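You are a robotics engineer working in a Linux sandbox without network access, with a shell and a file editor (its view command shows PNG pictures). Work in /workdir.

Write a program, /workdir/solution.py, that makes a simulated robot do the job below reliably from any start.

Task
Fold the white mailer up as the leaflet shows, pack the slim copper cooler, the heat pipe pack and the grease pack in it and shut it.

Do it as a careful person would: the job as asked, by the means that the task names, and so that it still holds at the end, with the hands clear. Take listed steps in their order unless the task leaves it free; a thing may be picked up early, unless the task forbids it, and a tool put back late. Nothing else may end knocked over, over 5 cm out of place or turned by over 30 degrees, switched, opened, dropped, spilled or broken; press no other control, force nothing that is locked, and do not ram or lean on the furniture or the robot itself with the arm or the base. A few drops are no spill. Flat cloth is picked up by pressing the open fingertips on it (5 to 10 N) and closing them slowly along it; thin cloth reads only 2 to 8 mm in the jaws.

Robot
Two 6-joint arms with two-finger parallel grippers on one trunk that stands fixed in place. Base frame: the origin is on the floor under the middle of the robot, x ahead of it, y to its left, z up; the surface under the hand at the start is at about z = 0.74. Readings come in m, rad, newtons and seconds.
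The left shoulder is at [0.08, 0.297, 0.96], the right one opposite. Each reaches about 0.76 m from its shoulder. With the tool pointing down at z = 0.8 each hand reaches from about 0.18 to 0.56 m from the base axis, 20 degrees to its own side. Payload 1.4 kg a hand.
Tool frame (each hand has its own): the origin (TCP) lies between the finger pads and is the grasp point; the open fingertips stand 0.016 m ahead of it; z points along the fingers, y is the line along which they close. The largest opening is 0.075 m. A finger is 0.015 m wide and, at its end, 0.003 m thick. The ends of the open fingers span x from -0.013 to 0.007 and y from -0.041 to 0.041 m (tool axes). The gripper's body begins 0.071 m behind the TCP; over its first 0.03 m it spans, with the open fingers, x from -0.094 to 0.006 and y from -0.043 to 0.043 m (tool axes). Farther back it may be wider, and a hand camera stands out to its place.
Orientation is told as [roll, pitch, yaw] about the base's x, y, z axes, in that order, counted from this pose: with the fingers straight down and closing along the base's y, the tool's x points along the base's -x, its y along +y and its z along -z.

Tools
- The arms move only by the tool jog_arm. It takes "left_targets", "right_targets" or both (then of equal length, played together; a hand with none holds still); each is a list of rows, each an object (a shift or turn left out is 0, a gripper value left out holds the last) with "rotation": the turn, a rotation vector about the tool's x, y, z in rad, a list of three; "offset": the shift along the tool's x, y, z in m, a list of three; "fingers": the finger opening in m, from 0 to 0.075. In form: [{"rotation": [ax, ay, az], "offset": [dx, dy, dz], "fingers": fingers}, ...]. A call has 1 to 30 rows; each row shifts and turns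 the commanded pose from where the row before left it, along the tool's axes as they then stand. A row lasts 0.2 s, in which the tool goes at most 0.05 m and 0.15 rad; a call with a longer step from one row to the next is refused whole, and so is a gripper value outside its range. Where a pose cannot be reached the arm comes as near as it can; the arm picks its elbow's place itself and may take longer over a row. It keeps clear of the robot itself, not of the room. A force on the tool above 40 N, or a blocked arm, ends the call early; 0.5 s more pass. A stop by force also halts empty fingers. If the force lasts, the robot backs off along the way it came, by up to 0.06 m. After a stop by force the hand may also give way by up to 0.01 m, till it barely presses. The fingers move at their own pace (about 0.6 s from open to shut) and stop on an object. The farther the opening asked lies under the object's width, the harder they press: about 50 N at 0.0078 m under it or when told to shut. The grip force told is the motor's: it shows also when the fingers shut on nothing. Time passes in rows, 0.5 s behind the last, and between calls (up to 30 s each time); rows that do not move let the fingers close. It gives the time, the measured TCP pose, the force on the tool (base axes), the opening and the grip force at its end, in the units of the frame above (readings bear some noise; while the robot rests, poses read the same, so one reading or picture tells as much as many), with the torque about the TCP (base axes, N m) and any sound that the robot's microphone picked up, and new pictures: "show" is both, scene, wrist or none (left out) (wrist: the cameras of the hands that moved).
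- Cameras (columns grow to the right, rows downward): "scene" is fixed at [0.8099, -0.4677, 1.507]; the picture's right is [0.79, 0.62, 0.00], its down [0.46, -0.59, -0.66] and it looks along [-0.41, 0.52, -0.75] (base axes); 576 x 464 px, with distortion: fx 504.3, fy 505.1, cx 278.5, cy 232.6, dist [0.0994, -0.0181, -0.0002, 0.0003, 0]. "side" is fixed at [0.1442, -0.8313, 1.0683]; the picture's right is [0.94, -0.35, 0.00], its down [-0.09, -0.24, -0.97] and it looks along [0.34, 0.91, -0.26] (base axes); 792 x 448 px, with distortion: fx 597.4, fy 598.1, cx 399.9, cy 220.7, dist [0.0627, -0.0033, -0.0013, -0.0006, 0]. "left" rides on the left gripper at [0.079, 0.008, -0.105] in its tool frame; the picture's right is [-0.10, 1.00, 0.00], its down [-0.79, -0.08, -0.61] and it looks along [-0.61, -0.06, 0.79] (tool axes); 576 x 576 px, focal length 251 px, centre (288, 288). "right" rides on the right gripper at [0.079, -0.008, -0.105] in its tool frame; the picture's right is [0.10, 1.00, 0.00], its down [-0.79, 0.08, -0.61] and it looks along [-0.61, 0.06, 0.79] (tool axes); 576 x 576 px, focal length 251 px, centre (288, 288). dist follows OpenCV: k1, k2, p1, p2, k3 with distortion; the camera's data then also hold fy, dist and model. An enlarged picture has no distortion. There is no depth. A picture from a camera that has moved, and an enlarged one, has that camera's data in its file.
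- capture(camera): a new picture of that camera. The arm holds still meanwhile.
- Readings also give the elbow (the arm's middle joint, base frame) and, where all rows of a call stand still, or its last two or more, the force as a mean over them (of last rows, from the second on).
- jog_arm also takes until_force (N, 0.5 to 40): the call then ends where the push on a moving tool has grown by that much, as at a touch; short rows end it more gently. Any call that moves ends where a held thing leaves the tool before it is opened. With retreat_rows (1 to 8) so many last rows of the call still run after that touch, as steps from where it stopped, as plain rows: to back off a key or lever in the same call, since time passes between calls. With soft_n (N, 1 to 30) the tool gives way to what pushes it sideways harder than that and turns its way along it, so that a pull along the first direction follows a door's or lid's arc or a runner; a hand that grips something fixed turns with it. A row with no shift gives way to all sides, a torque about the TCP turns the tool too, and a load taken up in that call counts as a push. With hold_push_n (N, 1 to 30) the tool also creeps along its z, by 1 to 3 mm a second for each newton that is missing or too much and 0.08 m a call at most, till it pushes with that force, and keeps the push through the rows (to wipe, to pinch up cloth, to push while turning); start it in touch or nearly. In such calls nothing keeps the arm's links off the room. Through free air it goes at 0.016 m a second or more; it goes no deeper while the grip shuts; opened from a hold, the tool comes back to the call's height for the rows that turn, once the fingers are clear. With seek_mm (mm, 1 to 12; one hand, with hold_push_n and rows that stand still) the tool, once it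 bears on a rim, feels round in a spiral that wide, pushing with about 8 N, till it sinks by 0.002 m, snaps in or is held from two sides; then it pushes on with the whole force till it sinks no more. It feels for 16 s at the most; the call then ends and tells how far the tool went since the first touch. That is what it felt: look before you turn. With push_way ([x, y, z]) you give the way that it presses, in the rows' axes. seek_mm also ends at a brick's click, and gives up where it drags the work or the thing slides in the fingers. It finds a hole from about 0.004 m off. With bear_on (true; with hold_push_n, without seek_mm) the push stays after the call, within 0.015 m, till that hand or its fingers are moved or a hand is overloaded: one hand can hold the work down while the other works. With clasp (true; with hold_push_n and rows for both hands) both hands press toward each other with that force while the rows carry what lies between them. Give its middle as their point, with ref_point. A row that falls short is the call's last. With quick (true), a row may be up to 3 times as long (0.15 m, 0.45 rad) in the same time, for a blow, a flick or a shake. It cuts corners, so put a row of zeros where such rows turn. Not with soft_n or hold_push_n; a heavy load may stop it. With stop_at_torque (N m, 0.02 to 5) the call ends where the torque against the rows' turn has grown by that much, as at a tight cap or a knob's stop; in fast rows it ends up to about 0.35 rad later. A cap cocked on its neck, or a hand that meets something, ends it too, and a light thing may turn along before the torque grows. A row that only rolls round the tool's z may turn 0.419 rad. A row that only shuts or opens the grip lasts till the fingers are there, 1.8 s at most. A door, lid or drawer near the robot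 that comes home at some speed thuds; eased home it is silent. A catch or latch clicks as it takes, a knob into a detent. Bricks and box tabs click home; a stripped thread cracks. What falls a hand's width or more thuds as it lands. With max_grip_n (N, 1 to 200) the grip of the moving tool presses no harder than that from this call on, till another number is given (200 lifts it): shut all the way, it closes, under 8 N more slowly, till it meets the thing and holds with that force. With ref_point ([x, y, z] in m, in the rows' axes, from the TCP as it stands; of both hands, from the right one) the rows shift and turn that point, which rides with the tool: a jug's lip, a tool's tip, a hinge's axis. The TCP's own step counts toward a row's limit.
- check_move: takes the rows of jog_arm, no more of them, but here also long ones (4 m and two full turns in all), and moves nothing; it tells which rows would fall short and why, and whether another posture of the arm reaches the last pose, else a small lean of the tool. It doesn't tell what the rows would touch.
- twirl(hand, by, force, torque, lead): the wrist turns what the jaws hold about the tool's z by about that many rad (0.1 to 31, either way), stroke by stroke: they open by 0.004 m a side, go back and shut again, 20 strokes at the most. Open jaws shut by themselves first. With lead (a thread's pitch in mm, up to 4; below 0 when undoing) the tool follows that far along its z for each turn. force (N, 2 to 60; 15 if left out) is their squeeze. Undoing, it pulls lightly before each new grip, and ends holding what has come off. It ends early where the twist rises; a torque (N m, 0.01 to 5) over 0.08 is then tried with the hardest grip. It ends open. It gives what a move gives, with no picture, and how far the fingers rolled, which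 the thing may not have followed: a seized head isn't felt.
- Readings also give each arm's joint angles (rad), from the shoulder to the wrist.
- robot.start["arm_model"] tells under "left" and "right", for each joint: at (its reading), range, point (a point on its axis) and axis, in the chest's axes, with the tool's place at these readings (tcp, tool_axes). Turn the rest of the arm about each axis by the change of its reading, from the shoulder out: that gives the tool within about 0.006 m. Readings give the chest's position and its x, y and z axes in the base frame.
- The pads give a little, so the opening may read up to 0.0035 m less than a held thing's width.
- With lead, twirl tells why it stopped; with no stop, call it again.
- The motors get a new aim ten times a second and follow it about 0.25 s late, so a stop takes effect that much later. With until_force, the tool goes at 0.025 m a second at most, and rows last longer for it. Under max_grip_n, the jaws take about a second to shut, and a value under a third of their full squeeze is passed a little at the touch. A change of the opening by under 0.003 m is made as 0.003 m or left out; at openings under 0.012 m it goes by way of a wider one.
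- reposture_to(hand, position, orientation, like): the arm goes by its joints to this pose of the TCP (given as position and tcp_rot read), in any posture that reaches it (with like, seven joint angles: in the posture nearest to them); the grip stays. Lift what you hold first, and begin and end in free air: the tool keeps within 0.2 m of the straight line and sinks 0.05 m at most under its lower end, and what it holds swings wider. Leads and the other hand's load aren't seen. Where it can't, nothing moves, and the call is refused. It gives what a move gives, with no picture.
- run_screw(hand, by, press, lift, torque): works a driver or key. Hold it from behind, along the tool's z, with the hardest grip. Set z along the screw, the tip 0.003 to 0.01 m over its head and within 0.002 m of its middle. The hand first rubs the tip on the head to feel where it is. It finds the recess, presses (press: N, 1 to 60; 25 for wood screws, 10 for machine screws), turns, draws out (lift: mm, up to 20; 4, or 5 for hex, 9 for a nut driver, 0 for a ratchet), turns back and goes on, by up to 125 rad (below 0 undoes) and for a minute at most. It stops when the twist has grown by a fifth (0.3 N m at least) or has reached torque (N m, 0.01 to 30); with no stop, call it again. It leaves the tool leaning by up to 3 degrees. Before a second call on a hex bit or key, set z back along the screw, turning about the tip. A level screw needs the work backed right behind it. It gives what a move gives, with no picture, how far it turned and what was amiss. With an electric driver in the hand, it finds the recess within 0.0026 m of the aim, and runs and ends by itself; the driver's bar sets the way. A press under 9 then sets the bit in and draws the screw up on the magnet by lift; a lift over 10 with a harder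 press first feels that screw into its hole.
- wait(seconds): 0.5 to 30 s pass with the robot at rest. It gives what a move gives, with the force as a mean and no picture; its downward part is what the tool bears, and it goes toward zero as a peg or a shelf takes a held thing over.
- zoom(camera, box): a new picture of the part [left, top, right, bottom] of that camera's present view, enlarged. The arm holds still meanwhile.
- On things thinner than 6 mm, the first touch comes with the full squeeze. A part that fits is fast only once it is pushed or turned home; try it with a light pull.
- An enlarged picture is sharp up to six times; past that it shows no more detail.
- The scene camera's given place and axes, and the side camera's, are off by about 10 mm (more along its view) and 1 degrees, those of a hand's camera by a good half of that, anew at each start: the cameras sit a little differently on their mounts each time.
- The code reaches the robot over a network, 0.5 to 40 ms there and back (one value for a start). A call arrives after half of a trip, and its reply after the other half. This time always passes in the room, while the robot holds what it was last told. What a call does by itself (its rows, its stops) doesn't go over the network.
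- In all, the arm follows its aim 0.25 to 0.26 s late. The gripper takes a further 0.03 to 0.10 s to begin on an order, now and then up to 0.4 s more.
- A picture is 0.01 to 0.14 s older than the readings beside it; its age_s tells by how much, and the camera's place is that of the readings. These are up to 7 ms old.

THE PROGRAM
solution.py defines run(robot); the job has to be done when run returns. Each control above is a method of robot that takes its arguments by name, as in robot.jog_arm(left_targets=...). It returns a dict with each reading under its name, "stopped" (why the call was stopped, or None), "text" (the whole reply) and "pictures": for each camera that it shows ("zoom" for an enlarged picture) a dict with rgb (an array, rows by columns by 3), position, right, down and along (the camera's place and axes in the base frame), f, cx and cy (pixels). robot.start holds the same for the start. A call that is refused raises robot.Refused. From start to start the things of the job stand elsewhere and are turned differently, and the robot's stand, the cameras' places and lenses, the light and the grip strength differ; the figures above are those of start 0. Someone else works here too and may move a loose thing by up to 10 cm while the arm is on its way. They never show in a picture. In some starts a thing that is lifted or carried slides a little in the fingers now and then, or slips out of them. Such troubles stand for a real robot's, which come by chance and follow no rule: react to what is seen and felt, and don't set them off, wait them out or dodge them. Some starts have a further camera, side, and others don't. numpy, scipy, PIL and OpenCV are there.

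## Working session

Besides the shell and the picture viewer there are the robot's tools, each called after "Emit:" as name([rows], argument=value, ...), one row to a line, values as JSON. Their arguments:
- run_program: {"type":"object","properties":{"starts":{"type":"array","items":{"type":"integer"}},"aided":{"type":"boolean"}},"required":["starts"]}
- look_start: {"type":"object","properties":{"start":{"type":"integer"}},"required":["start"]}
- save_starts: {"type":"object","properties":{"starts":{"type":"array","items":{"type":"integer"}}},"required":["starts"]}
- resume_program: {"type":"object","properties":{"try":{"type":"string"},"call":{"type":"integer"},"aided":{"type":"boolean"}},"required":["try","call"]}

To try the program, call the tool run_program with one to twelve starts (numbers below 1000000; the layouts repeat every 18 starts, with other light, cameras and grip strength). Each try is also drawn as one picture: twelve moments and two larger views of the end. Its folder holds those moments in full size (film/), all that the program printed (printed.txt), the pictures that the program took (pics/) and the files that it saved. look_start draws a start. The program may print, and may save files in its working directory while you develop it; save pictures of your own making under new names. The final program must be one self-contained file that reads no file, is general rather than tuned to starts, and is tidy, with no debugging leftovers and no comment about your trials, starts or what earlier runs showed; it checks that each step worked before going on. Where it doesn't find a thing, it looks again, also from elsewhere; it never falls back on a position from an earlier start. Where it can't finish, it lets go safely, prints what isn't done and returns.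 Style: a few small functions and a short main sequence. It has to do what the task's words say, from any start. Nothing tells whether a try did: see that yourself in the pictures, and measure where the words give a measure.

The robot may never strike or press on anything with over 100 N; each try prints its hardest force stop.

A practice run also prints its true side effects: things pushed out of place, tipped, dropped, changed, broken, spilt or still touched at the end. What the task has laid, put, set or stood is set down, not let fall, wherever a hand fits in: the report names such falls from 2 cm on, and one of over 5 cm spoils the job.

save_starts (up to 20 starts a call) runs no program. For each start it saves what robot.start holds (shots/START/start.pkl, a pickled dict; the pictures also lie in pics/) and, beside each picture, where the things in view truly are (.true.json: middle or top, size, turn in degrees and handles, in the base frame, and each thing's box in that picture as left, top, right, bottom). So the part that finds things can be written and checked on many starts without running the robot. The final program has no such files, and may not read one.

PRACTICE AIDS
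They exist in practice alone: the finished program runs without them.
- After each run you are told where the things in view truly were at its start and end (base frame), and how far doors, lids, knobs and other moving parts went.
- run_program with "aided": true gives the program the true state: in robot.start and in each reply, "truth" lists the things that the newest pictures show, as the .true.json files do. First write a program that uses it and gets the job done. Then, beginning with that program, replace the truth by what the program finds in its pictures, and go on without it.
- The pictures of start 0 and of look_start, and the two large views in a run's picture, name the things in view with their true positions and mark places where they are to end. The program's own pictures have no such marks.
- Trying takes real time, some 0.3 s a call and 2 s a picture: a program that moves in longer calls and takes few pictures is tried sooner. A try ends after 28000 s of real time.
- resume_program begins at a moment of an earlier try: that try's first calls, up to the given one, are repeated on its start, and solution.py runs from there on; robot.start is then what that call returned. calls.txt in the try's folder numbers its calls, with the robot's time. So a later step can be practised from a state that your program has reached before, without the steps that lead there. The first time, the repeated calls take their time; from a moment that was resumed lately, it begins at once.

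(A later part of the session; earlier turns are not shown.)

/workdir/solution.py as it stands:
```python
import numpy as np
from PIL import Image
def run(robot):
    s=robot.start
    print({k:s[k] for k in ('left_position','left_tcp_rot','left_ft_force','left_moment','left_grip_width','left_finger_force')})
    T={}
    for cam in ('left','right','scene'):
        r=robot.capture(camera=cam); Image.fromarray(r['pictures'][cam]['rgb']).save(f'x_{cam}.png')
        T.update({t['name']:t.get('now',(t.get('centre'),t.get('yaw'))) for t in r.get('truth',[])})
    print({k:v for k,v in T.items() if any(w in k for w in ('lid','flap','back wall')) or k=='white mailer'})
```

```bash
cd /workdir/dev; sed -n 840,1260p final.py
```

```text
    def can_take(self, hand, *poses):
        """Whether the arm reaches the poses, clear of the beam, the mailer and what else stands on the table."""
        card = self.mailer.folded(EDGE_POINT, EDGE_PANEL)
        for tcp, axes in map(self.target, poses):
            hull = HULL @ axes.T + tcp
            room = np.min([length(np.maximum(hull[:, 1:] - BEAM, 0)), self.table.room(hull) + hull[:, 2] / 3,
                           length(hull[:, None] - card).min(1)], 0)
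            if (room <= HULL_RADII).any() or self.arms[hand].posture(tcp, axes)[1] >= .5:
                return False
        return True


def survey(job):
    """Finds the flat blank, the items and the table, and from the blank's outline how the arms truly stand."""
    for _ in range(3):
        views = job.tour(WIDE_LOOKS + NEAR_LOOKS)
        wide = views[:2 * len(WIDE_LOOKS)]
        tips = [(arm, fingertip_misses([view for view in views if view.arm is arm])) for arm in job.arms.values()]
        job.mailer.place[:] = search(job.mailer, wide, None, ALL_ROUND)
        fit(job.mailer, wide, (40, 30, 20, 10), tips=tips)
        if np.median(fit(job.mailer, views, (30, 20, 12, 7, 4, 3), tips=tips)) > 70:
            job.items = {item: find_item(item, wide)[1] for item in ITEMS}
            job.table = Table(wide, job.mailer, job.items)
            return
    raise Trouble('the mailer was not found')


def inspect(job, *doubtful, hands=HANDS):
    """Looks where the mailer is and how it is folded; folds that may be far from the expected come with a range."""
    mailer = job.mailer
    for looks in (BOX_LOOKS if mailer['outer', -1] > 60 else BLANK_LOOKS, WIDE_LOOKS):
        views = job.tour(looks, hands)
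        turns = range(-48, 49, 6) if mailer['back'] > 30 else ALL_ROUND
        locate(mailer, views, job.table, turns)
        if sum(scan(mailer, views, job.table, ranges) for ranges in doubtful):
            locate(mailer, views, job.table, turns)
        found = fit(mailer, views, (14, 9, 6, 4, 3), folds=True).mean()
        if found > (50 if hands == HANDS else 35) and job.table.is_bare(mailer.place):
            return views
    raise Trouble('the mailer was lost from sight')


# ------------------------------------------------------------------------------------------------- sliding the blank

BLANK_MIDDLE = 45 * Y
PRESS_POINTS = np.array([[side * x, y, 2.] for side in HANDS for x, y in (
    (205, 0), (130, 0), (115, -88), (115, 88), (50, -92), (50, 0), (55, 130), (105, 182), (50, 200), (35, 265))])


def about(middle, angle):
    """The blank's place when its middle is at this point."""
    return np.r_[(middle - posed(BLANK_MIDDLE, [0, 0, angle]))[:2], angle]


def between(start, end, share):
    middle = posed(BLANK_MIDDLE, start) * (1 - share) + posed(BLANK_MIDDLE, end) * share
    return about(middle, start[2] + share * wrapped(end[2] - start[2]))


def travel(start, end):
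    return length(posed(EDGE_POINT, start) - posed(EDGE_POINT, end)).max()


def sweep(places):
    return np.vstack([posed(EDGE_POINT, between(start, end, share)) for start, end in pairwise(places)
                      for share in np.linspace(0, 1, 2 + int(travel(start, end) / 12))[1:]])


def route(table, start, goal):
    """The places that the blank passes: it is turned at a spot where that keeps it off the leaflet."""
    if abs(wrapped(start[2])) < .15:
        return [start, goal]
    for back in range(0, 70, 5):
        spot = posed(BLANK_MIDDLE, goal) - back * Y
        turning = [about(spot, start[2]), about(spot, 0)]
        if table.room(sweep(turning)).min() > 30 or spot[1] < table.edge + 90:
            break
    direct = [start, turning[1]]
    return (direct if table.room(sweep(direct)).min() > 30 else [start] + turning) + [goal]


def pressing(job, hand, point):
    """Shut fingertips on the point, leaning the more the farther it is from the shoulder."""
    inward = (job.arms[hand].pivots[0] - point) * [1, 1, 0]
    lean, inward = np.interp(length(inward), [380, 580], [5, 38]), unit(inward)
    return Pose(point, tool_axes(UP * cos(lean) + inward * sin(lean), turn(hand * 1.05 * UP) @ inward))


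def stroke(job, tracks, press):
    """Presses each hand on the first point of its track and draws what lies under it along the track."""
    paths = {hand: [pressing(job, hand, point) for point in track] for hand, track in tracks.items()}
    job.swing({hand: [raised(path[0], 70)] for hand, path in paths.items()})
    job.move({hand: [shifted(path[0], 7 * UP)] for hand, path in paths.items()}, settle=1)
    with suppress(Trouble):
        job.move({hand: [path[0], pushing(path[0], -press * UP)] for hand, path in paths.items()}, 8)
        job.move({hand: [pushing(b, press * (unit(b.point - a.point + 1e-6) / 2 - UP)) for a, b in pairwise(path)]
                  for hand, path in paths.items()}, 8)
    ends = {hand: raised(job.here(hand), path[-1].point[2]) for hand, path in paths.items()}
    job.move({hand: [pushing(end, -press * UP), end, raised(end, 60)] for hand, end in ends.items()}, 15)


def press_tracks(job, places):
    """The tracks of the widest pair of flat points on the blank that the hands can follow through these places."""
    def suits(hand, track):
        points = track[0], track[-1], track[0] + 70 * UP, track[-1] + 60 * UP
        return (track[:, 1].min() > max(job.table.edge + 20, 250) and (hand * track[:, 0]).min() > -70
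                and job.can_take(hand, *[pressing(job, hand, point) for point in points]))

    def merit(pair):
        return length(pair[0][0] - pair[1][0]) - .3 * sum(abs(track[:, 1].mean() - 380) for track in pair)

    flat = PRESS_POINTS[job.mailer.folded(PRESS_POINTS, panel_at(PRESS_POINTS))[:, 2] < 6]
    tracks = np.stack([posed(flat, place) for place in places], 1)
    pairs = [(right, left) for right, left in product(*[[t for t in tracks if suits(hand, t)] for hand in HANDS])
             if (right - left)[:, 0].min() > 120 and length(right[0] - left[0]) > 225]
    return dict(zip(HANDS, max(pairs, key=merit))) if pairs else None


def stroke_toward(job, aim, lost):
    """Draws the blank toward the aim, allowing for so much lost motion; returns the motion that was lost this time."""
    start = job.mailer.place.copy()
    for reach in (150, 90, 50):
        share = min(reach, travel(start, aim) + lost) / travel(start, aim)
        tracks = press_tracks(job, [between(start, aim, part) for part in np.linspace(0, share, 6)])
        if tracks:
            stroke(job, tracks, 8)
            job.mailer.place[:] = between(start, aim, min(share, 1))
            locate(job.mailer, job.tour(WIDE_LOOKS[:1]), job.table, ALL_ROUND)
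            return np.clip(share * travel(start, aim) - travel(start, job.mailer.place), 3, 18)
    raise Trouble('the mailer is out of reach')


def is_in_place(job, slack):
    off = job.mailer.place - job.work_place
    return (abs(np.r_[off[:2], np.degrees(wrapped(off[2]))]) < slack).all()


def slide_into_place(job):
    """Slides the blank, stroke by stroke, to the working place."""
    job.in_table_frame()
    slack, lost = np.array([12, 4, 2.]), 6
    for _ in range(24):
        if is_in_place(job, slack):
            return
        slack += np.array([2, 1, .5]) * (travel(job.mailer.place, job.work_place) < 25)
        clear_way(job)
        *by_way_of, goal = route(job.table, job.mailer.place, job.work_place)[1:]
        aim = next((place for place in by_way_of if travel(job.mailer.place, place) > 25), goal)
        lost = stroke_toward(job, aim, lost)
    raise Trouble('the mailer would not slide into place')


def arrange(job):
    for _ in range(3):
        survey(job)
        job.work_place = job.table.working_place()
        if attempt(job, slide_into_place, job):
            survey(job)
            job.in_mailer_frame()
            return
    raise Trouble('the mailer could not be slid within reach')


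# --------------------------------------------------------------------------------------------------------- the items

def holding(place, lean, grip=0, floor=0):
    """The jaws across an item that lies at the place, with the wrist leaning along it."""
    way = turn(place[2] * UP) @ X
    return Pose(np.r_[place[:2], floor + 3 + lean / 12], tool_axes(UP * cos(lean) + way * sin(lean), way), grip)


def resting(hand):
    return Pose(np.array([hand * 270, 340, 150.]), astride(hand * X, -Y, 10))


def holds(job, hand, item):
    return abs(job.arms[hand].width - item.size[1] + 1) < 4


def seek(job, item):
    job.items[item] = find_item(item, job.tour(WIDE_LOOKS))[1]


def choose_grasp(job, item):
    """The hand, its lean and its pose for taking the item, if there are any."""
    place = job.items[item]
    for lean, hand, flip in product((20, 12, 27), sorted(HANDS, key=lambda hand: -hand * place[0]), (0, np.pi)):
        pose = holding(place + flip * UP, lean, min(75, item.size[1] + 24))
        if hand * place[0] > -60 and job.can_take(hand, pose, shifted(pose, 8 * Y), raised(pose, 110)):
            return hand, lean, pose


def draw_nearer(job, item):
    """Slides an item that no hand can take toward a spot where one can. Pressed behind its middle, it doesn't tip."""
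    top = np.r_[job.items[item][:2], ITEM_HEIGHT - 1]
    hand = 1 if top[0] > 0 else -1
    way = np.array([hand * 340, 430, top[2]]) - top
    job.swing({-hand: [resting(-hand)]})
    stroke(job, {hand: [top + unit(way) * (min(100, length(way)) * share - 17) for share in (0, .1, .5, 1)]}, 5)


def lies_still(job, hand, item, pose):
    """Brings the hand right over the item and tells whether that is still there."""
    expected, at = job.items[item], job.here(hand).point
    if length((at - pose.point)[:2]) > 25 or at[2] > 60:
        job.rise()
        job.swing({hand: [raised(pose, 110)], -hand: [resting(-hand)]})
    job.move({hand: [raised(pose, 30)]}, settle=1)
    score, job.items[item] = find_item(item, job.look([hand]), expected[:2], (110, 110))
    if score < .25:
        seek(job, item)
    along, across, twist = (job.items[item] - expected) @ turn(expected[2] * UP)
    return score >= .25 and abs(along) < 15 and abs(across) < 5 and abs(wrapped(2 * twist)) < .2


def lift(job, hand, item, pose):
    """Grips the item and lifts it; tells whether it came along."""
    pose = pose._replace(point=np.r_[job.items[item][:2], pose.point[2]])
    job.move({hand: [pose]}, 7, settle=1)
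    job.move({hand: [gripping(pose, 0)] * 6}, max_grip_n=12)
    if holds(job, hand, item):
        job.move({hand: [gripping(raised(pose, 80), 0)]})
    if holds(job, hand, item):
        return True
    job.move({hand: [gripping(job.here(hand), 75)] * 3 + [gripping(raised(pose, 80), 75)]}, max_grip_n=200)
    seek(job, item)
    return False


def pick(job, item):
    """Takes the item up from the table; gives the hand and its lean."""
    job.in_table_frame()
    for _ in range(10):
        grasp = choose_grasp(job, item)
        if not grasp:
            draw_nearer(job, item)
            seek(job, item)
            continue
        hand, lean, pose = grasp
        if lies_still(job, hand, item, pose) and lift(job, hand, item, pose):
            job.load = hand, item, gripping(pose, 0)
            return hand, lean
    raise Trouble(f'the {item.name} could not be picked up')


def set_down(job, hand, item, pose, height):
    """Lowers the item from the height onto the pose and lets go; tells whether it was still held."""
    job.track([{hand: [raised(pose, z)]} for z in (height - 10, pose.point[2] + 30, pose.point[2] + 17)], 12)
    held, job.load = holds(job, hand, item), None
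    if held:
        with suppress(Trouble):
            job.move({hand: [shifted(pose, -4 * UP)]}, 4)
    free = gripping(raised(pose, job.here(hand).point[2] + 2), item.size[1] + 10)
    job.move({hand: [free] * 3 * held + [raised(free, height)]}, 25, max_grip_n=200)
    return held


def break_off(job):
    """Puts back an item that is still held, and takes the hands away."""
    with suppress(Trouble, job.robot.Refused):
        if job.load:
            hand, item, pose = job.load
            job.in_table_frame()
            job.move({hand: [raised(job.here(hand), 125), resting(hand)._replace(axes=job.here(hand).axes)]})
            job.swing({hand: [raised(pose, 110)]})
            set_down(job, hand, item, pose, 110)
    with suppress(Trouble, job.robot.Refused):
        job.withdraw()
    job.in_mailer_frame()


def attempt(job, action, *arguments):
    """Tells whether the action ran through; if it did not, the hands are taken away."""
    try:
        action(*arguments)
    except Trouble:
        break_off(job)
        return False
    return True


def spare_place(job, item, hand, lean, swept):
    """A place for the item that the hand reaches, away from the swept points and from everything else."""
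    def cost(place):
        outline = item_outline(item, place)
        room = min(gap(outline, taken), job.table.room(outline).min() + 15, outline[:, 1].min() - job.table.edge + 25)
        return length((place - [hand * 400, 430, -np.pi / 2]) * [1, 1, 100]) - 20 * min(room, 55)

    taken = np.vstack([swept] + [item_outline(other, place) for other, place in job.items.items() if other != item])
    places = product(hand * np.arange(360, 530, 40), range(280, 590, 50), np.radians([-120, -90, -60]))
    for place in sorted(map(np.array, places), key=cost):
        if job.can_take(hand, holding(place, lean), raised(holding(place, lean), 110)):
            return place
    raise Trouble(f'there is no room to set the {item.name} aside')


def clear_way(job):
    """Sets aside the items that the blank would run into, or that lie where the hands will work."""
    swept = sweep(route(job.table, job.mailer.place, job.work_place))[::3]
    start, end = posed(EDGE_POINT, job.mailer.place), posed(EDGE_POINT, job.work_place)
    for item, _ in product(ITEMS, range(3)):
        outline = item_outline(item, job.items[item])
        if gap(outline, swept) < min(25, gap(outline, start) - 3) or gap(outline, end) < 40:
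            hand, lean = pick(job, item)
            job.items[item] = spare_place(job, item, hand, lean, swept)
            pose = holding(job.items[item], lean)
            job.swing({hand: [raised(pose, 70)]})
            if not set_down(job, hand, item, pose, 70):
                seek(job, item)


def is_packed(job, item, floor):
    """Whether enough of the item's colour is seen in the box."""
    inside = posed(grid((0, 0), (76, 46), 2, floor + ITEM_HEIGHT), job.mailer.place)
    coloured = np.prod(item.size) - np.prod(item.label or 0)
    return 4 * from_above(inspect(job)[:2], partial(tinted, item), inside).sum() > .45 * coloured


def lay_in(job, item, floor):
    hand, lean = pick(job, item)
    job.in_mailer_frame()
    inside = holding(np.array([0, item.size[1] / 3 - 20, np.pi * (hand < 0)]), lean, floor=floor)
    beside = inside._replace(point=np.array([hand * 220, -22, 125]))
    over = beside._replace(point=np.array([0, -18, 110]))
    job.swing({hand: [beside]})
    job.move({hand: [over]}, 30)
    set_down(job, hand, item, inside, 110)
    job.move({hand: [over] * 2 + [beside]}, 30)


def pack(job, item):
    """Lays the item in the box, on those that came before it."""
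    floor = CARD + ITEM_HEIGHT * ITEMS.index(item)
    for _ in range(5):
        attempt(job, lay_in, job, item, floor)
        if is_packed(job, item, floor):
            return
        seek(job, item)
    raise Trouble(f'the {item.name} did not get into the box')


# ----------------------------------------------------------------------------------------- the front wall and the ears

PRISED = 6
PRISE_PRESS = 18
PRISE_GRIP = 10
UPRIGHT = 75
ANY_FOLD = range(0, 111, 10)


def work_at(job, name, enough, action, *doubtful):
    """Repeats the action until the panel is seen to be folded far enough."""
    for _ in range(8):
        attempt(job, action)
        inspect(job, *doubtful or [{name: ANY_FOLD}])
        if max(job.mailer['back'], job.mailer['outer', 1]) < 10 and not is_in_place(job, [30, 14, 8]):
            slide_into_place(job)
            job.in_mailer_frame()
            inspect(job)
        if job.mailer[name] >= enough:
            return
    raise Trouble('the card would not stay folded')


def aside(hand):
    return Pose(np.array([hand * 270, -20, 130.]), astride(hand * X, -Y, 10))


def on_base(hand, x, y, lean, tilt, press=12):
    return Pose(np.array([hand * x, y, 2.]), astride(hand * X, -Y, lean, tilt), force=-press * UP)


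def prise(job, hand, name, hinge, out, camera, width, tilt=0, roll=28, dwell=.5):
    """Bends a flat panel up a little, so that a fingertip gets under it.

    One fingertip presses at the crease, the other catches the free edge, and the hand rolls over the first one.
    """
    def over(lean, grip=width + 7.5):
        return Pose(hinge + width / 2 * out + UP, astride(out, camera, lean, tilt), grip, force=-PRISE_PRESS * UP)

    arm, crease, lean = job.arms[hand], job.heading() @ np.cross(UP, out), 5
    job.swing({hand: [raised(over(8), 60)], -hand: [aside(-hand)]})
    job.move({hand: [raised(over(8), 13)]}, settle=2)
    job.move({hand: [raised(over(8), 4), over(8), over(6.5), over(lean)]}, 8)
    moment = arm.moment
    if posed(hinge + (width + 4) * out, job.mailer.place)[1] > job.table.edge:
        for lean in np.arange(3.2, -2.5, -.6):
            job.move({hand: [over(lean)]}, 6)
            if (arm.moment - moment) @ crease > 10 * width:
                break
    shut = over(lean - .5, width - 28)
    job.move({hand: [shut]}, max_grip_n=PRISE_GRIP)
    pin = pushing(job.here(hand, -outer_finger(shut.axes, out, arm.width)), shut.force)
    rolled = [pin._replace(axes=astride(out, camera, -angle, tilt)) for angle in range(0, roll + 1, 2)]
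    job.move({hand: rolled}, 6)
    job.wait(dwell)
    held, wide = arm.width > shut.grip + 3, over(0).grip
    loose = raised(rolled[-1], job.here(hand, pin.finger).point[2] + 1 if held else 7)
    job.move({hand: [loose, loose, gripping(loose, wide), gripping(shifted(loose, 3 * UP), wide)]}, 24)
    job.move({hand: [raised(loose, z)._replace(grip=wide, axes=astride(out, camera, lean, tilt))
                     for z, lean in ((40, -20), (105, 0))]}, 30, max_grip_n=200)
    job.mailer[name] = 12 * held


def overfold(job, hand, behind, stops, hold, away, height=60):
    """Pushes a panel so far past its right angle that it springs back to it, while the other hand holds the base.

    behind(angle) is the fingertip's pose behind the panel; from there it goes to the pose `away`, and up.
    Tells whether the fingertip got to the last stop.
    """
    start, end = behind(stops[0]), behind(stops[-1])
    job.swing({hand: [raised(start, height)], -hand: [raised(hold, height)]})
    job.move({hand: [shifted(start, 8 * UP)], -hand: [raised(hold, 8)]}, settle=1)
    job.move({hand: [start], -hand: [raised(hold, 0), hold]}, 8)
    hold = hold._replace(point=job.here(-hand).point)
    extra = job.track([{hand: [behind(angle) for angle in leg], -hand: [hold]} for leg in legs(stops, 12)])[hand]
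    job.wait(4)
    arrived = length(job.here(hand, end.finger).point - end.point) < 5
    back = [behind(angle) for angle in np.linspace(stops[-1] - 10, stops[-1] * .62, 5)] + [away]
    job.move({hand: [pushing(pose, .7 * max(0, 1 - i / 4) * (pose.force + extra)) for i, pose in enumerate(back)]}, 14)
```

```bash
cd /workdir/dev; sed -n 1260,1670p final.py; cat fsol.sh; cat fx.py
```

```text
    job.move({hand: [pushing(pose, .7 * max(0, 1 - i / 4) * (pose.force + extra)) for i, pose in enumerate(back)]}, 14)
    job.move({hand: [raised(away, 110)], -hand: [raised(hold, 2), raised(hold, height)]})
    return arrived


def fold_back_ear(job, side):
    name, hinge, out = ('back ear', side), np.array([side * 90, 76, 0]), side * X

    def behind(angle):
        reach = 68.7 if angle < 5 else 45.7 if angle < 15 else 40.7 * cos(angle)
        point = hinge + reach * out + (3.5 if angle < 15 else 1.5 + 40.7 * sin(angle)) * UP
        force = (UP * cos(angle) - out * sin(angle)) * np.interp(angle, [10, 30], [0, 1.5])
        return Pose(point, astride(out, -Y, 40, 10), force=force)

    def action():
        if job.mailer[name] < PRISED:
            prise(job, side, name, hinge, out, -Y, 52.7, tilt=15)
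        else:
            overfold(job, side, behind, [0, 10, 90, 152, 154], on_base(-side, 25, 35, 15, 15), behind(62))
            job.mailer[name] = 90

    work_at(job, name, UPRIGHT, action)


def loosen_side(job, side):
    name = 'inner', side
    work_at(job, name, PRISED, lambda: prise(job, side, name, side * 168.2 * X, side * X, -Y, 66.3))


def behind_front(job, angle):
    """The right hand's outer fingertip behind the front wall; it leans no farther than the cross beam allows."""
    room = np.interp(job.mailer.place[1], [340, 360], [0, 1])
    lean = np.interp(angle, [13, 45], [4 + 11 * room, 22 + 6 * room])
    axes = astride(-Y, X, lean, np.interp(angle, [13, 100], [18, 28]))
    if angle < 5:
        reach, z = 69.5, 4.5
    elif angle < 66:
        reach = 67.5 * cos(angle) - 15 * sin(lean) - np.interp(angle, [13, 35], [4, 7])
        z = max(4.5, 1.5 + 67.5 * sin(angle) - 15 * cos(lean))
    else:
        reach, z = 52 * cos(angle + 3), 1.5 + 52 * sin(angle + 3)
    force = (Y * sin(angle) + UP * cos(angle)) * np.interp(angle, [15, 40], [0, 3.5])
    return Pose(np.array([55, -56.5 - reach, z]), axes, 75, outer_finger(axes, -Y, 75), force)


def fold_front_wall(job):
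    def action():
        if job.mailer['front'] < PRISED:
            prise(job, 1, 'front', np.array([70, -56.5, 0]), -Y, X, 67.5, roll=30, dwell=4)
        else:
            stops = [0, 15, 24, 36, 50, 68, 90, 110, 128, 140, 150, 154]
            overfold(job, 1, partial(behind_front, job), stops, on_base(-1, 22, 22, 22, 3, 16), behind_front(job, 62))
            job.mailer['front'], job.mailer['front ear', 1], job.mailer['front ear', -1] = 88, -35, -35

    work_at(job, 'front', UPRIGHT, action)


def right_front_wall(job):
    """Pushes the front wall upright if it leans outward: its ears would stand too high for the sides to roll over."""
    def behind(angle):
        return pushing(behind_front(job, angle), Y * np.interp(angle, [70, 90], [0, 1.5]))

    def action():
        overfold(job, 1, behind, [50, 70, 86, 90], on_base(-1, 35, 0, 12, 3), behind(50), 110)
        job.mailer['front'] = 88

    if job.mailer['front'] < 84:
        work_at(job, 'front', 82, action)


def fold_front_ear(job, side):
    def behind(angle):
        angles = [-60, -45, -10, 30, 60, 90, 120, 150]
        x = np.interp(angle, angles, [146, 122, 127, 125, 109, 90, 70, 52])
        y = np.interp(angle, angles, [-104, -101, -72, -44, -28, -22, -20, -28])
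        z = np.interp(angle, angles, [15, 15, 20, 26, 26, 25, 22, 17])
        lean, tilt = np.interp(angle, [-45, 30], [44, 52]), np.interp(angle, [-45, 0, 150], [-18, -8, 4])
        force = (Y * cos(angle) - side * X * sin(angle)) * np.interp(angle, [-30, 0], [0, 1.2])
        return Pose(np.array([side * x, y, z]), astride(side * X, -Y, lean, tilt), force=force)

    def action():
        stops, away = [-60, -45, 60, 120, 148, 150], shifted(behind(90), side * 28 * X)
        job.mailer[name] = 88 if overfold(job, side, behind, stops, on_base(-side, 35, 0, 12, 3), away, 110) else 40

    name = 'front ear', side
    work_at(job, name, 60, action, {name: range(-40, 41, 20)})


# ----------------------------------------------------------------------------------------- the back wall and the sides

def pinch(job, hand, pose):
    """Shuts the jaws on card."""
    job.move({hand: [gripping(pose, 0)] * 3})
    if not 1 < job.arms[hand].width < 5:
        raise Trouble('the jaws missed the card')


def on_back_ear(side, angle, slant, grip=0, press=0):
    """The jaws on a back ear, with the back wall at the angle; slant is the tool's angle to the wall's normal."""
    along, off = np.interp(slant, [-20, 50], [36, 32]), np.interp(slant, [-20, 50], [30, 28])
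    y, z = along * cos(angle) - off * sin(angle), along * sin(angle) + off * cos(angle)
    return Pose(np.array([side * 90, 56.5 + y, 1.5 + z]), astride(side * X, -Y, 0, angle - slant), grip, 0, -press * UP)


def let_go(job, hand):
    """Opens the jaws where they are and draws them back."""
    pose = gripping(job.here(hand), 26)
    job.move({hand: [gripping(pose, 0), pose, pose, pose, drawn_back(pose, 85)]}, max_grip_n=200)


def raise_back_wall(job):
    """Lifts the back wall by its ears, hand over hand, and draws the box to a handy place; the left hand holds on."""
    holder, angle = None, max(0, job.mailer['back'])
    job.swing({hand: [raised(drawn_back(on_back_ear(hand, *stand, 26), 45), 130)]
               for hand, stand in ((-1, (0, -9)), (1, (28, 20)))})
    for hand, end, slant in ((-1, 28, -9), (1, 60, 20), (-1, 90, 48)):
        if angle > end - 5 and end < 90:
            continue
        start = on_back_ear(hand, angle, slant, 26)
        job.move({hand: [drawn_back(start, 45)]}, settle=1)
        job.move({hand: [start]}, 12, settle=1)
        pinch(job, hand, start)
        if holder and end == 90:
            job.mailer.place[:] = 0, max(job.table.edge + 66, 372), 0
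            job.track([{1: [on_back_ear(1, angle, 20, 0, 2)], -1: [on_back_ear(-1, angle, 48, 0, 2)]}] * 2, 6, loose=UP)
            holder = on_back_ear(1, angle, 20, 26)
        if holder:
            job.move({-hand: [holder] * 3 + [drawn_back(holder, 50)], hand: [on_back_ear(hand, angle, slant, 0, 4)]})
        job.move({hand: [on_back_ear(hand, now, slant, 0, 4) for now in np.linspace(angle, end, 5)]}, 10)
        holder = on_back_ear(hand, end, slant, 26)
        angle = job.mailer['back'] = end
    job.move({-1: [on_back_ear(-1, 90, 48, 0, 8)]})


def rolling(side, x, z, lean, grip, push_out=0, push_up=0):
    """The inner fingertip's pose while a side wall is rolled over the ears."""
    axes = astride(side * X, -Y, lean, np.interp(z, [5, 60], [12, 24]) if x > 150 else 24)
    force = np.array([side * push_out, 0, push_up])
    return Pose(np.array([side * x, -8, z]), axes, grip, -outer_finger(axes, side * X, grip), force)


def swinging_up(side, angle):
    """The fingertip under the inner wall, with the outer wall at the angle."""
    reach = np.interp(angle, [0, 20, 60, 100], [135, 131, 126, 121])
    lean, grip = np.interp(angle, [0, 40], [50, 44]), round(np.interp(angle, [55, 95], [0, 70]))
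    return rolling(side, 93.3 + reach * cos(angle), 3.5 + reach * sin(angle), lean, grip,
                   -.9 * sin(angle), .9 * cos(angle))


def gathering(side, angle, grip=75):
    """The outer fingertip behind an outer wall that has sprung back to the angle."""
    reach, lean = np.interp(angle, [32, 90], [55, 44]), np.interp(angle, [32, 90], [52, 40])
    pose = rolling(side, 95 + reach * cos(angle), 1.5 + reach * sin(angle), lean, grip, -1.5 * sin(angle))
    return pose._replace(finger=-pose.finger)


def bending_over(side, angle):
    """The fingertip behind the inner wall, bent by the angle over the ears. Pushed low, the lower crease gives way."""
    reach, lean = np.interp(angle, [60, 90], [20, 29]), np.interp(angle, [20, 90, 130], [44, 40, 28])
    x, z = 93.3 - reach * sin(angle) - 1.5 * cos(angle), 69.5 + reach * cos(angle) + 1.5 * sin(angle)
    grip = round(np.interp(angle, [40, 80], [70, 35]) if angle < 80 else max(28, (94.8 - x) / cos(lean)))
    return rolling(side, x, z, lean, grip, -115 / reach * cos(min(angle, 90)), -115 / reach * sin(angle))


def bending_down(side, angle):
    """The fingertip on the inner wall, which hangs by the angle into the box; the other finger is behind the outer."""
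    reach, lean = np.interp(angle, [48, 66], [23, 62]), np.interp(angle, [48, 60, 70], [28, 14, 2])
    x, z = 86.4 - reach * cos(angle) - 1.5 * sin(angle), 68.7 - reach * sin(angle) + 1.5 * cos(angle)
    return rolling(side, x, z, lean, round((94.8 - x) / cos(lean)), 0, -110 / reach * cos(angle))


def on_side(side, z, grip=0, press=0):
    return rolling(side, 89.9, z, 0, grip, 0, -press)._replace(finger=0)


def seat(job, side):
    """Squeezes a rolled side wall together and presses it down, so that its tabs click into the base."""
    job.move({side: [on_side(side, 10)] * 3}, 6)
    job.move({side: [on_side(side, 10)] * 3}, 6, max_grip_n=6)
    with suppress(Trouble):
        job.move({side: [on_side(side, 6, 0, 12)] * 2}, 6)
    free = on_side(side, 10, 26)
    job.move({side: [on_side(side, 10), free, free, drawn_back(free, 85)]}, max_grip_n=200)
    top = Pose(np.array([side * 87, -20, 72]), astride(side * X, -Y, 0, 20))
    job.move({side: [raised(top, 85)] * 3}, settle=1)
    with suppress(Trouble):
        job.move({side: [top, pushing(top, -17 * UP)]}, 6)
    job.move({side: [top, raised(top, 90)]})


def swing_up(job, side):
    """Raises a flat side wall and bends its upper part over the two ears."""
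    start = rolling(side, 250, 3.5, 50, 0)
    job.swing({side: [raised(start, 70)]})
    job.move({side: [raised(start, 10)]}, settle=1)
    job.move({side: [start, swinging_up(side, 0)]}, 8)
    job.move({side: [swinging_up(side, angle) for angle in np.linspace(0, 98, 16)[1:]]}, 14)
    job.mailer['outer', side], job.mailer['top', side], job.mailer['inner', side] = 50, 30, 70
    job.move({side: [bending_over(side, angle) for angle in range(18, 91, 9)]}, 10)


def gather_up(job, side):
    """Brings a side wall that was rolled, but has sprung open again, back over the ears."""
    job.swing({side: [drawn_back(gathering(side, 32), 70)]}, settle=1)
    job.move({side: [gathering(side, angle) for angle in np.linspace(32, 90, 7)]}, 12)
    job.move({side: [gathering(side, 90, grip) for grip in range(70, 39, -6)]})


def roll(job, side):
    """Rolls a side wall over the two ears, until its inner part hangs in the box."""
    (swing_up if job.mailer['outer', side] < 25 else gather_up)(job, side)
    job.move({side: [bending_over(side, angle) for angle in range(100, 131, 10)]}, 10)
    job.move({side: [bending_down(side, angle) for angle in np.linspace(48, 70, 9)[1:]]}, 10)


def steady_for(job, side):
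    """Has the other hand hold the box, and its back wall up, while a side wall is rolled."""
    if side == 1:
        raise_back_wall(job)
    else:
        job.swing({1: [drawn_back(on_side(1, 25, 28), 70)]}, settle=1)
        job.move({1: [on_side(1, 25, 28)]}, 12)
        job.move({1: [on_side(1, 25)] * 3 + [on_side(1, 25, 0, 7)]})
    inspect(job, hands=[side])


def fold_side(job, side):
    def action():
        steady_for(job, side)
        job.clicks = 0
        for clicks_needed in (2, 2, 1):
            roll(job, side)
            seat(job, side)
            if job.clicks >= clicks_needed:
                job.mailer.lock(*[(name, side) for name in ('outer', 'top', 'inner', 'front ear', 'back ear')])
                break
        let_go(job, -side)

    work_at(job, ('inner', side), 85, action, {'back': range(0, 91, 10)}, {('outer', side): range(0, 91, 15)})


# ----------------------------------------------------------------------------------------------------------- the lid

LID_HINGE = np.array([0, 59, 69.5])
LID_LENGTH = 109.5
FLAP_AT_REST = 56
ANY_LID = range(-60, 93, 8)
# The way in which the lid comes down: its fold, the flap's fold, the finger's gap from the flap and its push.
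TUCK = [(-20, 72, 3, 1), (5, 88, 0, 2), (24, 100, 0, 2.5), (36, 108, 0, 3.5), (46, 112, 0, 3.5), (58, 112, 0, 3),
        (70, 108, 0, 2)]


def along(fold):
    """The direction of a panel that is folded so far forward from the upright."""
    return UP * cos(fold) - Y * sin(fold)


def on_rim(side, x=80, lean=55, tilt=15):
    return Pose(np.array([side * x, -12, 72.]), astride(side * X, -Y, lean, tilt), force=-16 * UP)


def hold_rim(job, hand, rim, others=()):
    """Presses the box down by a side wall, while the other hand goes through its poses."""
    over = raised(rim, 90)
    job.swing({hand: [drawn_back(over, 70), over], **({-hand: others} if others else {})}, settle=1)
    job.move({hand: [raised(rim, 72), rim]}, 8)


def leave_rim(job, hand, rim):
    job.move({hand: [raised(rim, 74), drawn_back(raised(rim, 84), 10), drawn_back(raised(rim, 90), 70)]}, 25)


def on_wing(side, fold, grip=0, lid=4):
    out = side * X * cos(fold) + along(lid + 90) * sin(fold)
    point = LID_HINGE + side * 82 * X + 66 * along(lid) + 49 * out
    return Pose(point, tool_axes(along(lid) * cos(22) + out * sin(22), out), grip)


def fold_wing(job, side):
    """Folds a wing of the lid to a little past its right angle, so that it will clear the side wall."""
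    def action():
        fold, rim = max(0, job.mailer[name]), on_rim(-side)
        start, free = on_wing(side, fold, 36, job.mailer['lid']), on_wing(side, 95, 30)
        hold_rim(job, -side, rim, [drawn_back(start, 110), drawn_back(start, 45)])
        job.move({side: [drawn_back(start, 45)]}, settle=1)
        job.move({side: [start]}, 12)
        pinch(job, side, start)
        job.move({side: [on_wing(side, now) for now in np.linspace(fold, 150, 15)]}, 14)
        job.track([{side: [on_wing(side, now)]} for now in (156, 159)])
        job.wait(16)
        job.move({side: [on_wing(side, now) for now in np.linspace(156, 95, 7)]}, 20)
        job.move({side: [free, free, drawn_back(free, 50)]}, 25)
        job.mailer[name], job.mailer['lid'], job.mailer['flap'] = 93, 2, -6
        job.swing({side: [drawn_back(on_wing(side, 20, 30), 110)]})
        leave_rim(job, -side, rim)

    name = 'wing', side
    work_at(job, name, 70, action)


def on_flap(lid, flap, grip=0):
    """The left hand's jaws on the flap. They cannot lean back with it, so they set it upright as they shut."""
    way = along(max(lid + flap, 2))
    point = LID_HINGE - 45 * X + LID_LENGTH * along(lid) + 38 * along(lid + flap)
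    return Pose(point, tool_axes(way * cos(38) - X * sin(38), -X - way), grip)


def fold_flap(job):
    """Creases the flap, which leaves the lid leaning back, out of the way of the packing."""
    def bend(stops, step):
        job.move({-1: [on_flap(*folds) for leg in legs(stops, 12) for folds in leg]}, step)

    def action():
        lid, flap = job.mailer['lid'], job.mailer['flap']
        start, free = on_flap(lid, flap, 44), on_flap(-44, 59, 44)
        hold_rim(job, 1, on_rim(1))
        job.swing({-1: [shifted(start, [-110, -35, 25]), drawn_back(start, 45)]}, settle=1)
        job.move({-1: [start]}, 12)
        pinch(job, -1, start)
        bend([(lid, flap), (lid, flap + 25), (-80, 105)], 14)
        job.wait(4)
        bend([(-80, 105), (-44, 59)], 20)
        job.move({-1: [free, free, drawn_back(free, 45), shifted(free, [-120, -60, 40])]}, 25)
        job.mailer['lid'], job.mailer['flap'] = -40, FLAP_AT_REST
        leave_rim(job, 1, on_rim(1))

    work_at(job, 'flap', 45, action, {'lid': ANY_LID, 'flap': range(0, 61, 12)})
    job.mailer.lock('flap', fold=FLAP_AT_REST)


def hooking(lid, flap, gap=0, push=0, slack=0):
    """One fingertip of the right hand on the flap's outside; once the lid is on its way down, the other on the lid."""
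    axes, edge = astride(-Y, X, 26, 25), LID_HINGE - 20 * X + LID_LENGTH * along(lid)
    point = edge + 35 * along(lid + flap) - (1.5 + gap) * along(lid + flap + 90)
    outside = along(max(lid, 26) - 90)
    span = (edge + 1.5 * outside - point) @ outside / (along(-64) @ outside)
    grip = min(75, round(np.interp(lid, [-42, 0, 26], [10, span + 12, span]) + slack))
    on_flap_force = push * along(lid + 180 + np.interp(flap, [58, 90], [-32, 0]))
    on_lid_force = (gap == 0) * np.interp(lid, [25, 38, 52], [0, 1.5, 3.5]) * along(lid + 90)
    return Pose(point, axes, grip, outer_finger(axes, -Y, grip), on_flap_force + on_lid_force)


def on_lid(lid, grip=70, lean=8, press=0, gap=0):
    axes, point = astride(-Y, X, lean, 25), LID_HINGE - 20 * X + 80 * along(lid) - (3 + gap) * along(lid + 90)
    return Pose(point, axes, grip, -outer_finger(axes, -Y, grip), press * along(lid + 90))


def tuck_in(job):
    """Brings the lid down with the flap bent in behind the front wall."""
    lid, flap, rim = job.mailer['lid'], job.mailer['flap'], on_rim(-1, 88.5, 40, 8)
    start = hooking(lid, flap, 24, 0, 20 * (lid > 0))
    hold_rim(job, -1, rim, [shifted(drawn_back(start, 45), [120, -30, 20]), drawn_back(start, 45)])
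    job.move({1: [start]}, 12, settle=1)
    stops = [(lid, flap, 10, 0)] + [stop for stop in TUCK if stop[0] > min(lid + 4, 40)]
    poses = [hooking(*stand) for a, b in pairwise(stops) for stand in np.linspace(a, b, 4)[1:]]
    job.track([{1: [pose]} for pose in poses], gain=.8, loose=X, most_lag=18)
    poses = on_lid(73, poses[-1].grip + 12, 22, 5), on_lid(76, 70, 14, 5), on_lid(82, press=4)
    job.track([{1: [pose]} for pose in poses], gain=.8, loose=X)
    leave_rim(job, -1, rim)


def shut(job):
    def action():
        if job.mailer['lid'] < 70:
            tuck_in(job)
        else:
            job.swing({1: [on_lid(90, gap=60)], -1: [aside(-1)]})
        job.move({1: [on_lid(92, press=9)]}, 6)
        job.wait(8)
        job.move({1: [on_lid(90, gap=height) for height in (0, 30, 150)]}, 15)
        job.mailer['lid'], job.mailer['flap'] = 90, 90

    work_at(job, 'lid', 80, action, {'lid': ANY_LID, 'flap': range(48, 111, 12)})


# ----------------------------------------------------------------------------------------------------------- the job

STEPS = [('bring the blank within reach', arrange),
         ('fold the right back ear', fold_back_ear, 1),
         ('fold the left back ear', fold_back_ear, -1),
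         ('loosen the right side', loosen_side, 1),
         ('loosen the left side', loosen_side, -1),
         ('fold the front wall', fold_front_wall),
         ('fold the right front ear', fold_front_ear, 1),
         ('fold the left front ear', fold_front_ear, -1),
         ('set the front wall upright', right_front_wall),
         ('fold the back wall and the right side', fold_side, 1),
         ('fold the left side', fold_side, -1),
         ('fold the right wing', fold_wing, 1),
         ('fold the left wing', fold_wing, -1),
         ('fold the flap', fold_flap),
         *[(f'pack the {item.name}', pack, item) for item in ITEMS],
         ('shut the lid', shut)]


def run(robot):
    job = Job(robot)
    for number, (_, step, *arguments) in enumerate(STEPS):
        try:
            step(job, *arguments)
        except (Trouble, robot.Refused) as trouble:
            print(f'Gave up: {trouble}. Not done: {", ".join(name for name, *_ in STEPS[number:])}.')
            break_off(job)
            return
#!/bin/bash
# fsol.sh mark last [code]
cat > /workdir/solution.py <<F
import sys; sys.path.insert(0,'/workdir/dev')
from fx import *
def run(robot):
    job=begin(robot,'$1'); ${3:-pass}
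    go(${2:-99})
F
cd /workdir; python -c "import solution"; [ -n "$1" ] && grep "MARK ${1#*:} " runs/${1%:*}*/out.txt -H; true
"""dev harness round final.py: logs, marks, truth for printing only"""
import sys,pickle,os,glob,traceback,time
import numpy as np, cv2
import final as F
from final import *
from PIL import Image
np.set_printoptions(precision=1,suppress=True,linewidth=200)
TN={'front wall':'front','back wall':'back','lid':'lid','tuck flap':'flap'}
for w,s in(('right',1),('left',-1)):
    for a,b in(('front ear','front ear'),('back ear','back ear'),('outer wall','outer'),('wall top','top'),('inner wall','inner'),('lid wing','wing')): TN[w+' '+a]=(b,s)
def sh(k): return k[0].upper()+(k[1] if k=='flap' else '') if isinstance(k,str) else ''.join(w[0] for w in k[0].split())+'+-'[k[1]<0]
def true_place(T,name='white mailer'):
    m=[t for t in T if t['name']==name]
    return np.array([-m[0]['centre'][1]*1e3,m[0]['centre'][0]*1e3,wrapped(np.radians(m[0]['yaw']+90))]) if m else None
def true_angles(T): return {TN[t['name'][13:]]:t['now'] for t in T if 'now' in t and t['name'][13:] in TN}
class S: k=0; shown={}; counts=None; job=None; pics=[]; truth=[]; spy=None; clock=0; save=True; verbose=False; force=0
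def say(*a): print(*a); sys.stdout.flush()
class Proxy:
    def __init__(s,r,n): s.r=r; s.n=n; s.start=r.start; s.Refused=r.Refused
    def __getattr__(s,k):
        f=getattr(s.r,k)
        def g(**a):
            s.n+=1; r=f(**a)
            if k=='capture':
                arm=[x for x in S.job.arms.items() if x[1].name==a['camera']]
                if arm: S.pics.append((arm[0][0],arm[0][1].joints,r['pictures'][a['camera']])); S.truth+=r.get('truth',[])
            if 'clock' in r:
                S.clock=r['clock']; S.force=max(S.force,*[np.linalg.norm(r[n+'_ft_force']) for n in('left','right')]); S.reply=r
            if r.get('heard'): say('   SOUND',r['heard'],where())
            if r.get('stopped'): say('   STOP',r['stopped'][:150],where(),r['left_ft_force'],r['right_ft_force'])
            return r
        return g
def where(): return '<'+' '.join(f'{f.name}:{f.lineno}' for f in traceback.extract_stack() if f.filename.endswith('final.py') and f.name not in('send','play','move','swing','track','wait'))+'>'
def dump(label):
    j=S.job; S.k+=1
    if S.save: pickle.dump(([(h,q,dict(p,rgb=cv2.imencode('.jpg',p['rgb'],[1,97,cv2.IMWRITE_JPEG_SAMPLING_FACTOR,cv2.IMWRITE_JPEG_SAMPLING_FACTOR_444])[1])) for h,q,p in S.pics],{h:a.error.copy() for h,a in j.arms.items()},j.mailer,j.table,S.truth,S.before),open(f'n{S.k:02d}_{label}.pkl','wb'))
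def state():
    j=S.job; A=true_angles(S.truth); p=true_place(S.truth); m=j.mailer
    if p is None: A={n:m[n] for n in NAMES[1:]}
    out=f'at {m.place*[1,1,57.3]} '+(f'err {np.r_[(m.place-p)[:2],57.3*wrapped(m.place[2]-p[2])]} ' if p is not None else '')
    out+=' '.join(f'{sh(k)}={v:.0f}/{m[k]:.0f}' for k,v in sorted(A.items(),key=lambda kv:sh(kv[0])) if abs(v-S.shown.get(k,0))>2.5 or abs(v-m[k])>8); S.shown={**S.shown,**{k:v for k,v in A.items() if abs(v-S.shown.get(k,0))>2.5}}
    return out
def logged(name,show):
    f=getattr(F,name)
    def g(*a,**k):
        import copy; S.pics=[]; S.truth=[]; S.before=copy.deepcopy(S.job.mailer)
        try: return f(*a,**k)
        finally: dump(name); say(f' n{S.k:02d} t={S.clock:.0f} {name}',show(*a,**k))
    setattr(F,name,g)
def patch():
    fit0,find0,init0,tour0,locate0=F.fit,F.find_item,F.Trouble.__init__,F.Job.tour,F.locate
    def fit(*a,**k): S.counts=fit0(*a,**k); return S.counts
    def find(item,views,*a,**k):
        r=find0(item,views,*a,**k); p=true_place(S.truth[::-1],item.name)
        say(f'   find {item.name[:6]} v{len(views)} s={r[0]:.2f}',r[1]*[1,1,57.3],'' if p is None else f'err {np.r_[(r[1]-p)[:2],28.65*wrapped(2*(r[1][2]-p[2]))]}')
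        if len(views)==1: S.pics=S.pics[-1:]; S.before=None; dump('find'); S.pics=[]; S.truth=[]
        return r
    def init(s,*a): init0(s,*a); say('   TROUBLE',str(a)[:200],where())
    def locate(m,views,*a):
        locate0(m,views,*a)
        if len(views)==2 and 'slide_into' in where() and 'inspect' not in where(): say('   slid',state(),S.counts); S.truth=[]; S.pics=[]
    F.fit,F.find_item,F.Trouble.__init__,F.locate=fit,find,init,locate
    logged('inspect',lambda *a,**k:f'{state()} c={S.counts.mean():.0f}')
    logged('survey',lambda j:f'{state()} c={np.median(S.counts):.0f} edge {j.table and j.table.edge}')
    fa0=F.is_packed
    def packed(job,item,floor):
        f=F.from_above
        def g(*a): r=f(*a); say('   tint area',round(4*r.sum())); return r
        F.from_above=g
        try: return fa0(job,item,floor)
        finally: F.from_above=f
    F.is_packed=packed
    move0=F.Hands.move
    def move(s,poses,*a,**k):
        move0(s,poses,*a,**k)
        if S.verbose:
            for h,p in poses.items():
                arm=s.arms[h]; p=p[-1]; say('    ','LR'[h>0],np.round(p.point),'e',s.here(h,p.finger).point-p.point,'F',(s.heading().T@FROM_BASE@S.reply[arm.name+'_ft_force']).round(),'w %.1f'%arm.width,'M',(s.heading().T@arm.moment).round(-1),'rot',np.degrees(turn_of(s.here(h).axes@p.axes.T)),where().split()[-1])
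        if S.spy and any(w in where() for w in S.spy): spy()
    F.Hands.move=move
def project(c,P):
    d=P-c['position']; x,y=d@c['right']/(d@c['along']),d@c['down']/(d@c['along']); return c['cx']+c['f']*x,c['cy']+c['f']*y
def spy(pt=np.array([0,10,70]),half=150,cam=None):
    j=S.job; cam=cam or getattr(S,'cam','side'); cam=cam if cam in S.start['pictures'] else 'scene'; S.k+=1; c=S.start['pictures'][cam]; H,W=c['rgb'].shape[:2]
    P=((posed(pt,j.mailer.place)+740*UP)/1e3)@FROM_BASE; u,v=project(c,P); k=c['f']*half/1e3/((P-c['position'])@c['along'])
    r=j.robot.zoom(camera=cam,box=[int(max(0,u-k)),int(max(0,v-k)),int(min(W,u+k)),int(min(H,v+k))]); Image.fromarray(r['pictures']['zoom']['rgb']).save(f'e{S.k:02d}.png')
    T=r.get('truth',[]); A=true_angles(T); p=true_place(T); ch={k:v for k,v in A.items() if abs(v-S.shown.get(k,0))>1.5}
    say(f'  >> e{S.k:02d}',' '.join(f'{sh(k)}={v:.0f}' for k,v in sorted(ch.items(),key=lambda kv:sh(kv[0]))),'|',p*[1,1,57.3] if p is not None else '',where().split()[-1]); S.shown={**S.shown,**ch}
def mark(n):
    j=S.job; r,items=j.robot,j.items; j.robot=None; j.items={k.name:v for k,v in items.items()}
    pickle.dump((j,r.n,S.start,S.shown),open(f'mark_{n}.pkl','wb')); j.robot,j.items=r,items
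    say(f'--- MARK {n} call {r.n} t {S.clock:.0f} F {S.force:.0f} cpu {time.process_time():.0f} ({F.STEPS[n][0]})'); S.force=0
def begin(robot,at=None):
    sys.stdout=open('out.txt','w'); patch(); first=0
    if at:
        run,n=at.split(':'); j,calls,S.start,S.shown=pickle.load(open(glob.glob(f"/workdir/runs/{run}/mark_{n}.pkl" if "start" in run else f"/workdir/runs/{run}*/mark_{n}.pkl")[0],'rb'))
        j.robot=Proxy(robot,calls); j.items={it:j.items[it.name] for it in ITEMS if it.name in j.items}; first=int(n)+1
    else: S.start=dict(robot.start); j=Job(Proxy(robot,0))
    pickle.dump(S.start,open('start.pkl','wb')); S.job=j; S.first=first; return j
def go(last=99):
    for n,(name,f,*a) in list(enumerate(F.STEPS))[S.first:last+1]:
        try: f(S.job,*a)
        except Exception as e:
            say('FAILED',name,repr(e)[:200],[f"{f.name}:{f.lineno}" for f in traceback.extract_tb(e.__traceback__)][1:]); return
        mark(n)
    say('DONE')
def load(path):
    start=pickle.load(open(os.path.dirname(path)+'/start.pkl','rb')); L,err,m,table,T,before=pickle.load(open(path,'rb')); arms={1:Arm('right',start),-1:Arm('left',start)}; views=[]
    for h,q,pic in L: arms[h].joints=q; arms[h].error[:]=err[h]; views.append(View(arms[h],dict(pic,rgb=cv2.imdecode(pic['rgb'],1))))
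    return m,views,table,T,before
def draw(views,m=None,name='/workdir/pics/m.png',cols=4,w=400):
    T=[]
    for v in views:
        im=np.clip(v.rgb*.85,0,255).astype('u1').copy()
        if m:
            for p in v.pixels(m.folded(EDGE_POINT+1.5*UP,EDGE_PANEL)):
                if abs(p).max()<2000: cv2.circle(im,tuple(np.round(p).astype(int).tolist()),1,(255,0,0),-1)
        T.append(cv2.resize(im,(w,w),interpolation=cv2.INTER_AREA))
    cols=min(cols,len(T)); T+=[T[0]*0]*(-len(T)%cols); Image.fromarray(np.vstack([np.hstack(T[i:i+cols]) for i in range(0,len(T),cols)])).save(name)
```

```bash
cd /workdir/runs; ls | tail -12; ls 125_start1018; sed -n '850,900p' 125_start1018/calls.txt | cut -c1-260; grep -n "MARK 11" -A 25 125_start1018/out.txt | cut -c1-220
```

```text
125_start1019
125_start1020
125_start1021
125_start1022
125_start1023
125_start1024
125_start1025
126_start1022
127_start1022
128_start1018
129_start1018
130_start1018
calls.txt
film
film.png
mark_0.pkl
mark_1.pkl
mark_10.pkl
mark_11.pkl
mark_12.pkl
mark_2.pkl
mark_3.pkl
mark_4.pkl
mark_5.pkl
mark_6.pkl
mark_7.pkl
mark_8.pkl
mark_9.pkl
n01_survey.pkl
n02_find.pkl
n03_survey.pkl
n04_inspect.pkl
n05_inspect.pkl
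n06_inspect.pkl
n07_inspect.pkl
n08_inspect.pkl
n09_inspect.pkl
n10_inspect.pkl
n11_inspect.pkl
n12_inspect.pkl
n13_inspect.pkl
n14_inspect.pkl
n15_inspect.pkl
n16_inspect.pkl
n17_inspect.pkl
n18_inspect.pkl
n19_inspect.pkl
n20_inspect.pkl
n21_inspect.pkl
n22_inspect.pkl
n23_inspect.pkl
n24_inspect.pkl
n25_inspect.pkl
n26_inspect.pkl
n27_inspect.pkl
n28_inspect.pkl
n29_inspect.pkl
out.txt
pics
printed.txt
solution.py
start.pkl
850 853.0 s check_move
851 854.7 s jog_arm
852 854.8 s check_move
853 861.3 s jog_arm
854 861.3 s check_move
855 862.4 s jog_arm
856 862.4 s check_move
857 863.3 s jog_arm
858 879.8 s wait
859 879.9 s check_move
860 883.2 s jog_arm
861 883.2 s check_move
862 884.7 s jog_arm
863 884.7 s check_move
864 888.0 s jog_arm
865 888.1 s check_move
866 890.4 s jog_arm
867 890.4 s check_move
868 894.1 s jog_arm
869 895.1 s wait
870 895.1 s capture
871 895.2 s capture
872 895.2 s check_move
873 897.3 s jog_arm
874 898.3 s wait
875 898.3 s capture
876 898.4 s capture
877 898.5 s check_move
878 902.4 s jog_arm
879 903.4 s wait
880 903.4 s capture
881 903.4 s capture
882 907.8 s check_move
883 911.1 s jog_arm
884 911.1 s check_move
885 911.8 s jog_arm
886 911.8 s check_move
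887 914.1 s jog_arm
888 914.2 s check_move
889 918.8 s jog_arm
890 918.9 s check_move
891 919.8 s jog_arm
892 919.8 s check_move
893 921.5 s jog_arm
894 921.5 s check_move
895 923.0 s jog_arm
896 923.0 s check_move
897 925.1 s jog_arm
898 925.2 s check_move
899 928.9 s jog_arm
900 928.9 s check_move
44:--- MARK 11 call 837 t 840 F 19 cpu 79 (fold the right wing)
45- n21 t=903 inspect at [ -3.4 367.3  -3. ] err [-1.4  2.3  0. ] i+=86/90 t+=93/90 w-=76/79 c=98
46---- MARK 12 call 881 t 903 F 20 cpu 83 (fold the left wing)
47-   TROUBLE ('the jaws missed the card',) <fold_flap:1585 work_at:1193 attempt:1115 action:1577 pinch:1353>
48- n22 t=952 inspect at [ -3.1 370.1  -4.7] err [-2.1  2.1  0.3] Fl=-39/-38 L=6/8 c=101
49-   TROUBLE ('a pose is out of reach',) <fold_flap:1585 work_at:1193 attempt:1115 action:1575 arc:459 reached:357>
50- n23 t=989 inspect at [ -3.5 370.3  -5.3] err [-1.5  2.3 -0.3]  c=104
51-   TROUBLE ('a pose is out of reach',) <fold_flap:1585 work_at:1193 attempt:1115 action:1575 arc:459 reached:357>
52- n24 t=1027 inspect at [ -3.1 371.1  -6. ] err [-1.1  2.1 -0. ] L=3/6 c=107
53-   TROUBLE ('a pose is out of reach',) <fold_flap:1585 work_at:1193 attempt:1115 action:1575 arc:459 reached:357>
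54- n25 t=1065 inspect at [ -3.3 371.7  -6.1] err [-1.3  2.7 -0.1]  c=107
55-   TROUBLE ('a pose is out of reach',) <fold_flap:1585 work_at:1193 attempt:1115 action:1575 arc:459 reached:357>
56- n26 t=1102 inspect at [ -3.5 372.2  -6.6] err [-1.5  2.2 -0.6]  c=108
57-   TROUBLE ('a pose is out of reach',) <fold_flap:1585 work_at:1193 attempt:1115 action:1575 arc:459 reached:357>
58- n27 t=1141 inspect at [ -3.7 373.3  -6.9] err [-1.7  2.3  0.1]  c=114
59-   TROUBLE ('a pose is out of reach',) <fold_flap:1585 work_at:1193 attempt:1115 action:1575 arc:459 reached:357>
60- n28 t=1178 inspect at [ -3.7 372.7  -7. ] err [-1.7  1.7  0. ]  c=110
61-   TROUBLE ('a pose is out of reach',) <fold_flap:1585 work_at:1193 attempt:1115 action:1575 arc:459 reached:357>
62- n29 t=1216 inspect at [ -3.9 373.5  -7.3] err [-1.9  2.5 -0.3]  c=109
63-   TROUBLE ('the card would not stay folded',) <fold_flap:1585 work_at:1201>
64-FAILED fold the flap Trouble('the card would not stay folded') ['fold_flap:1585', 'work_at:1201']
```

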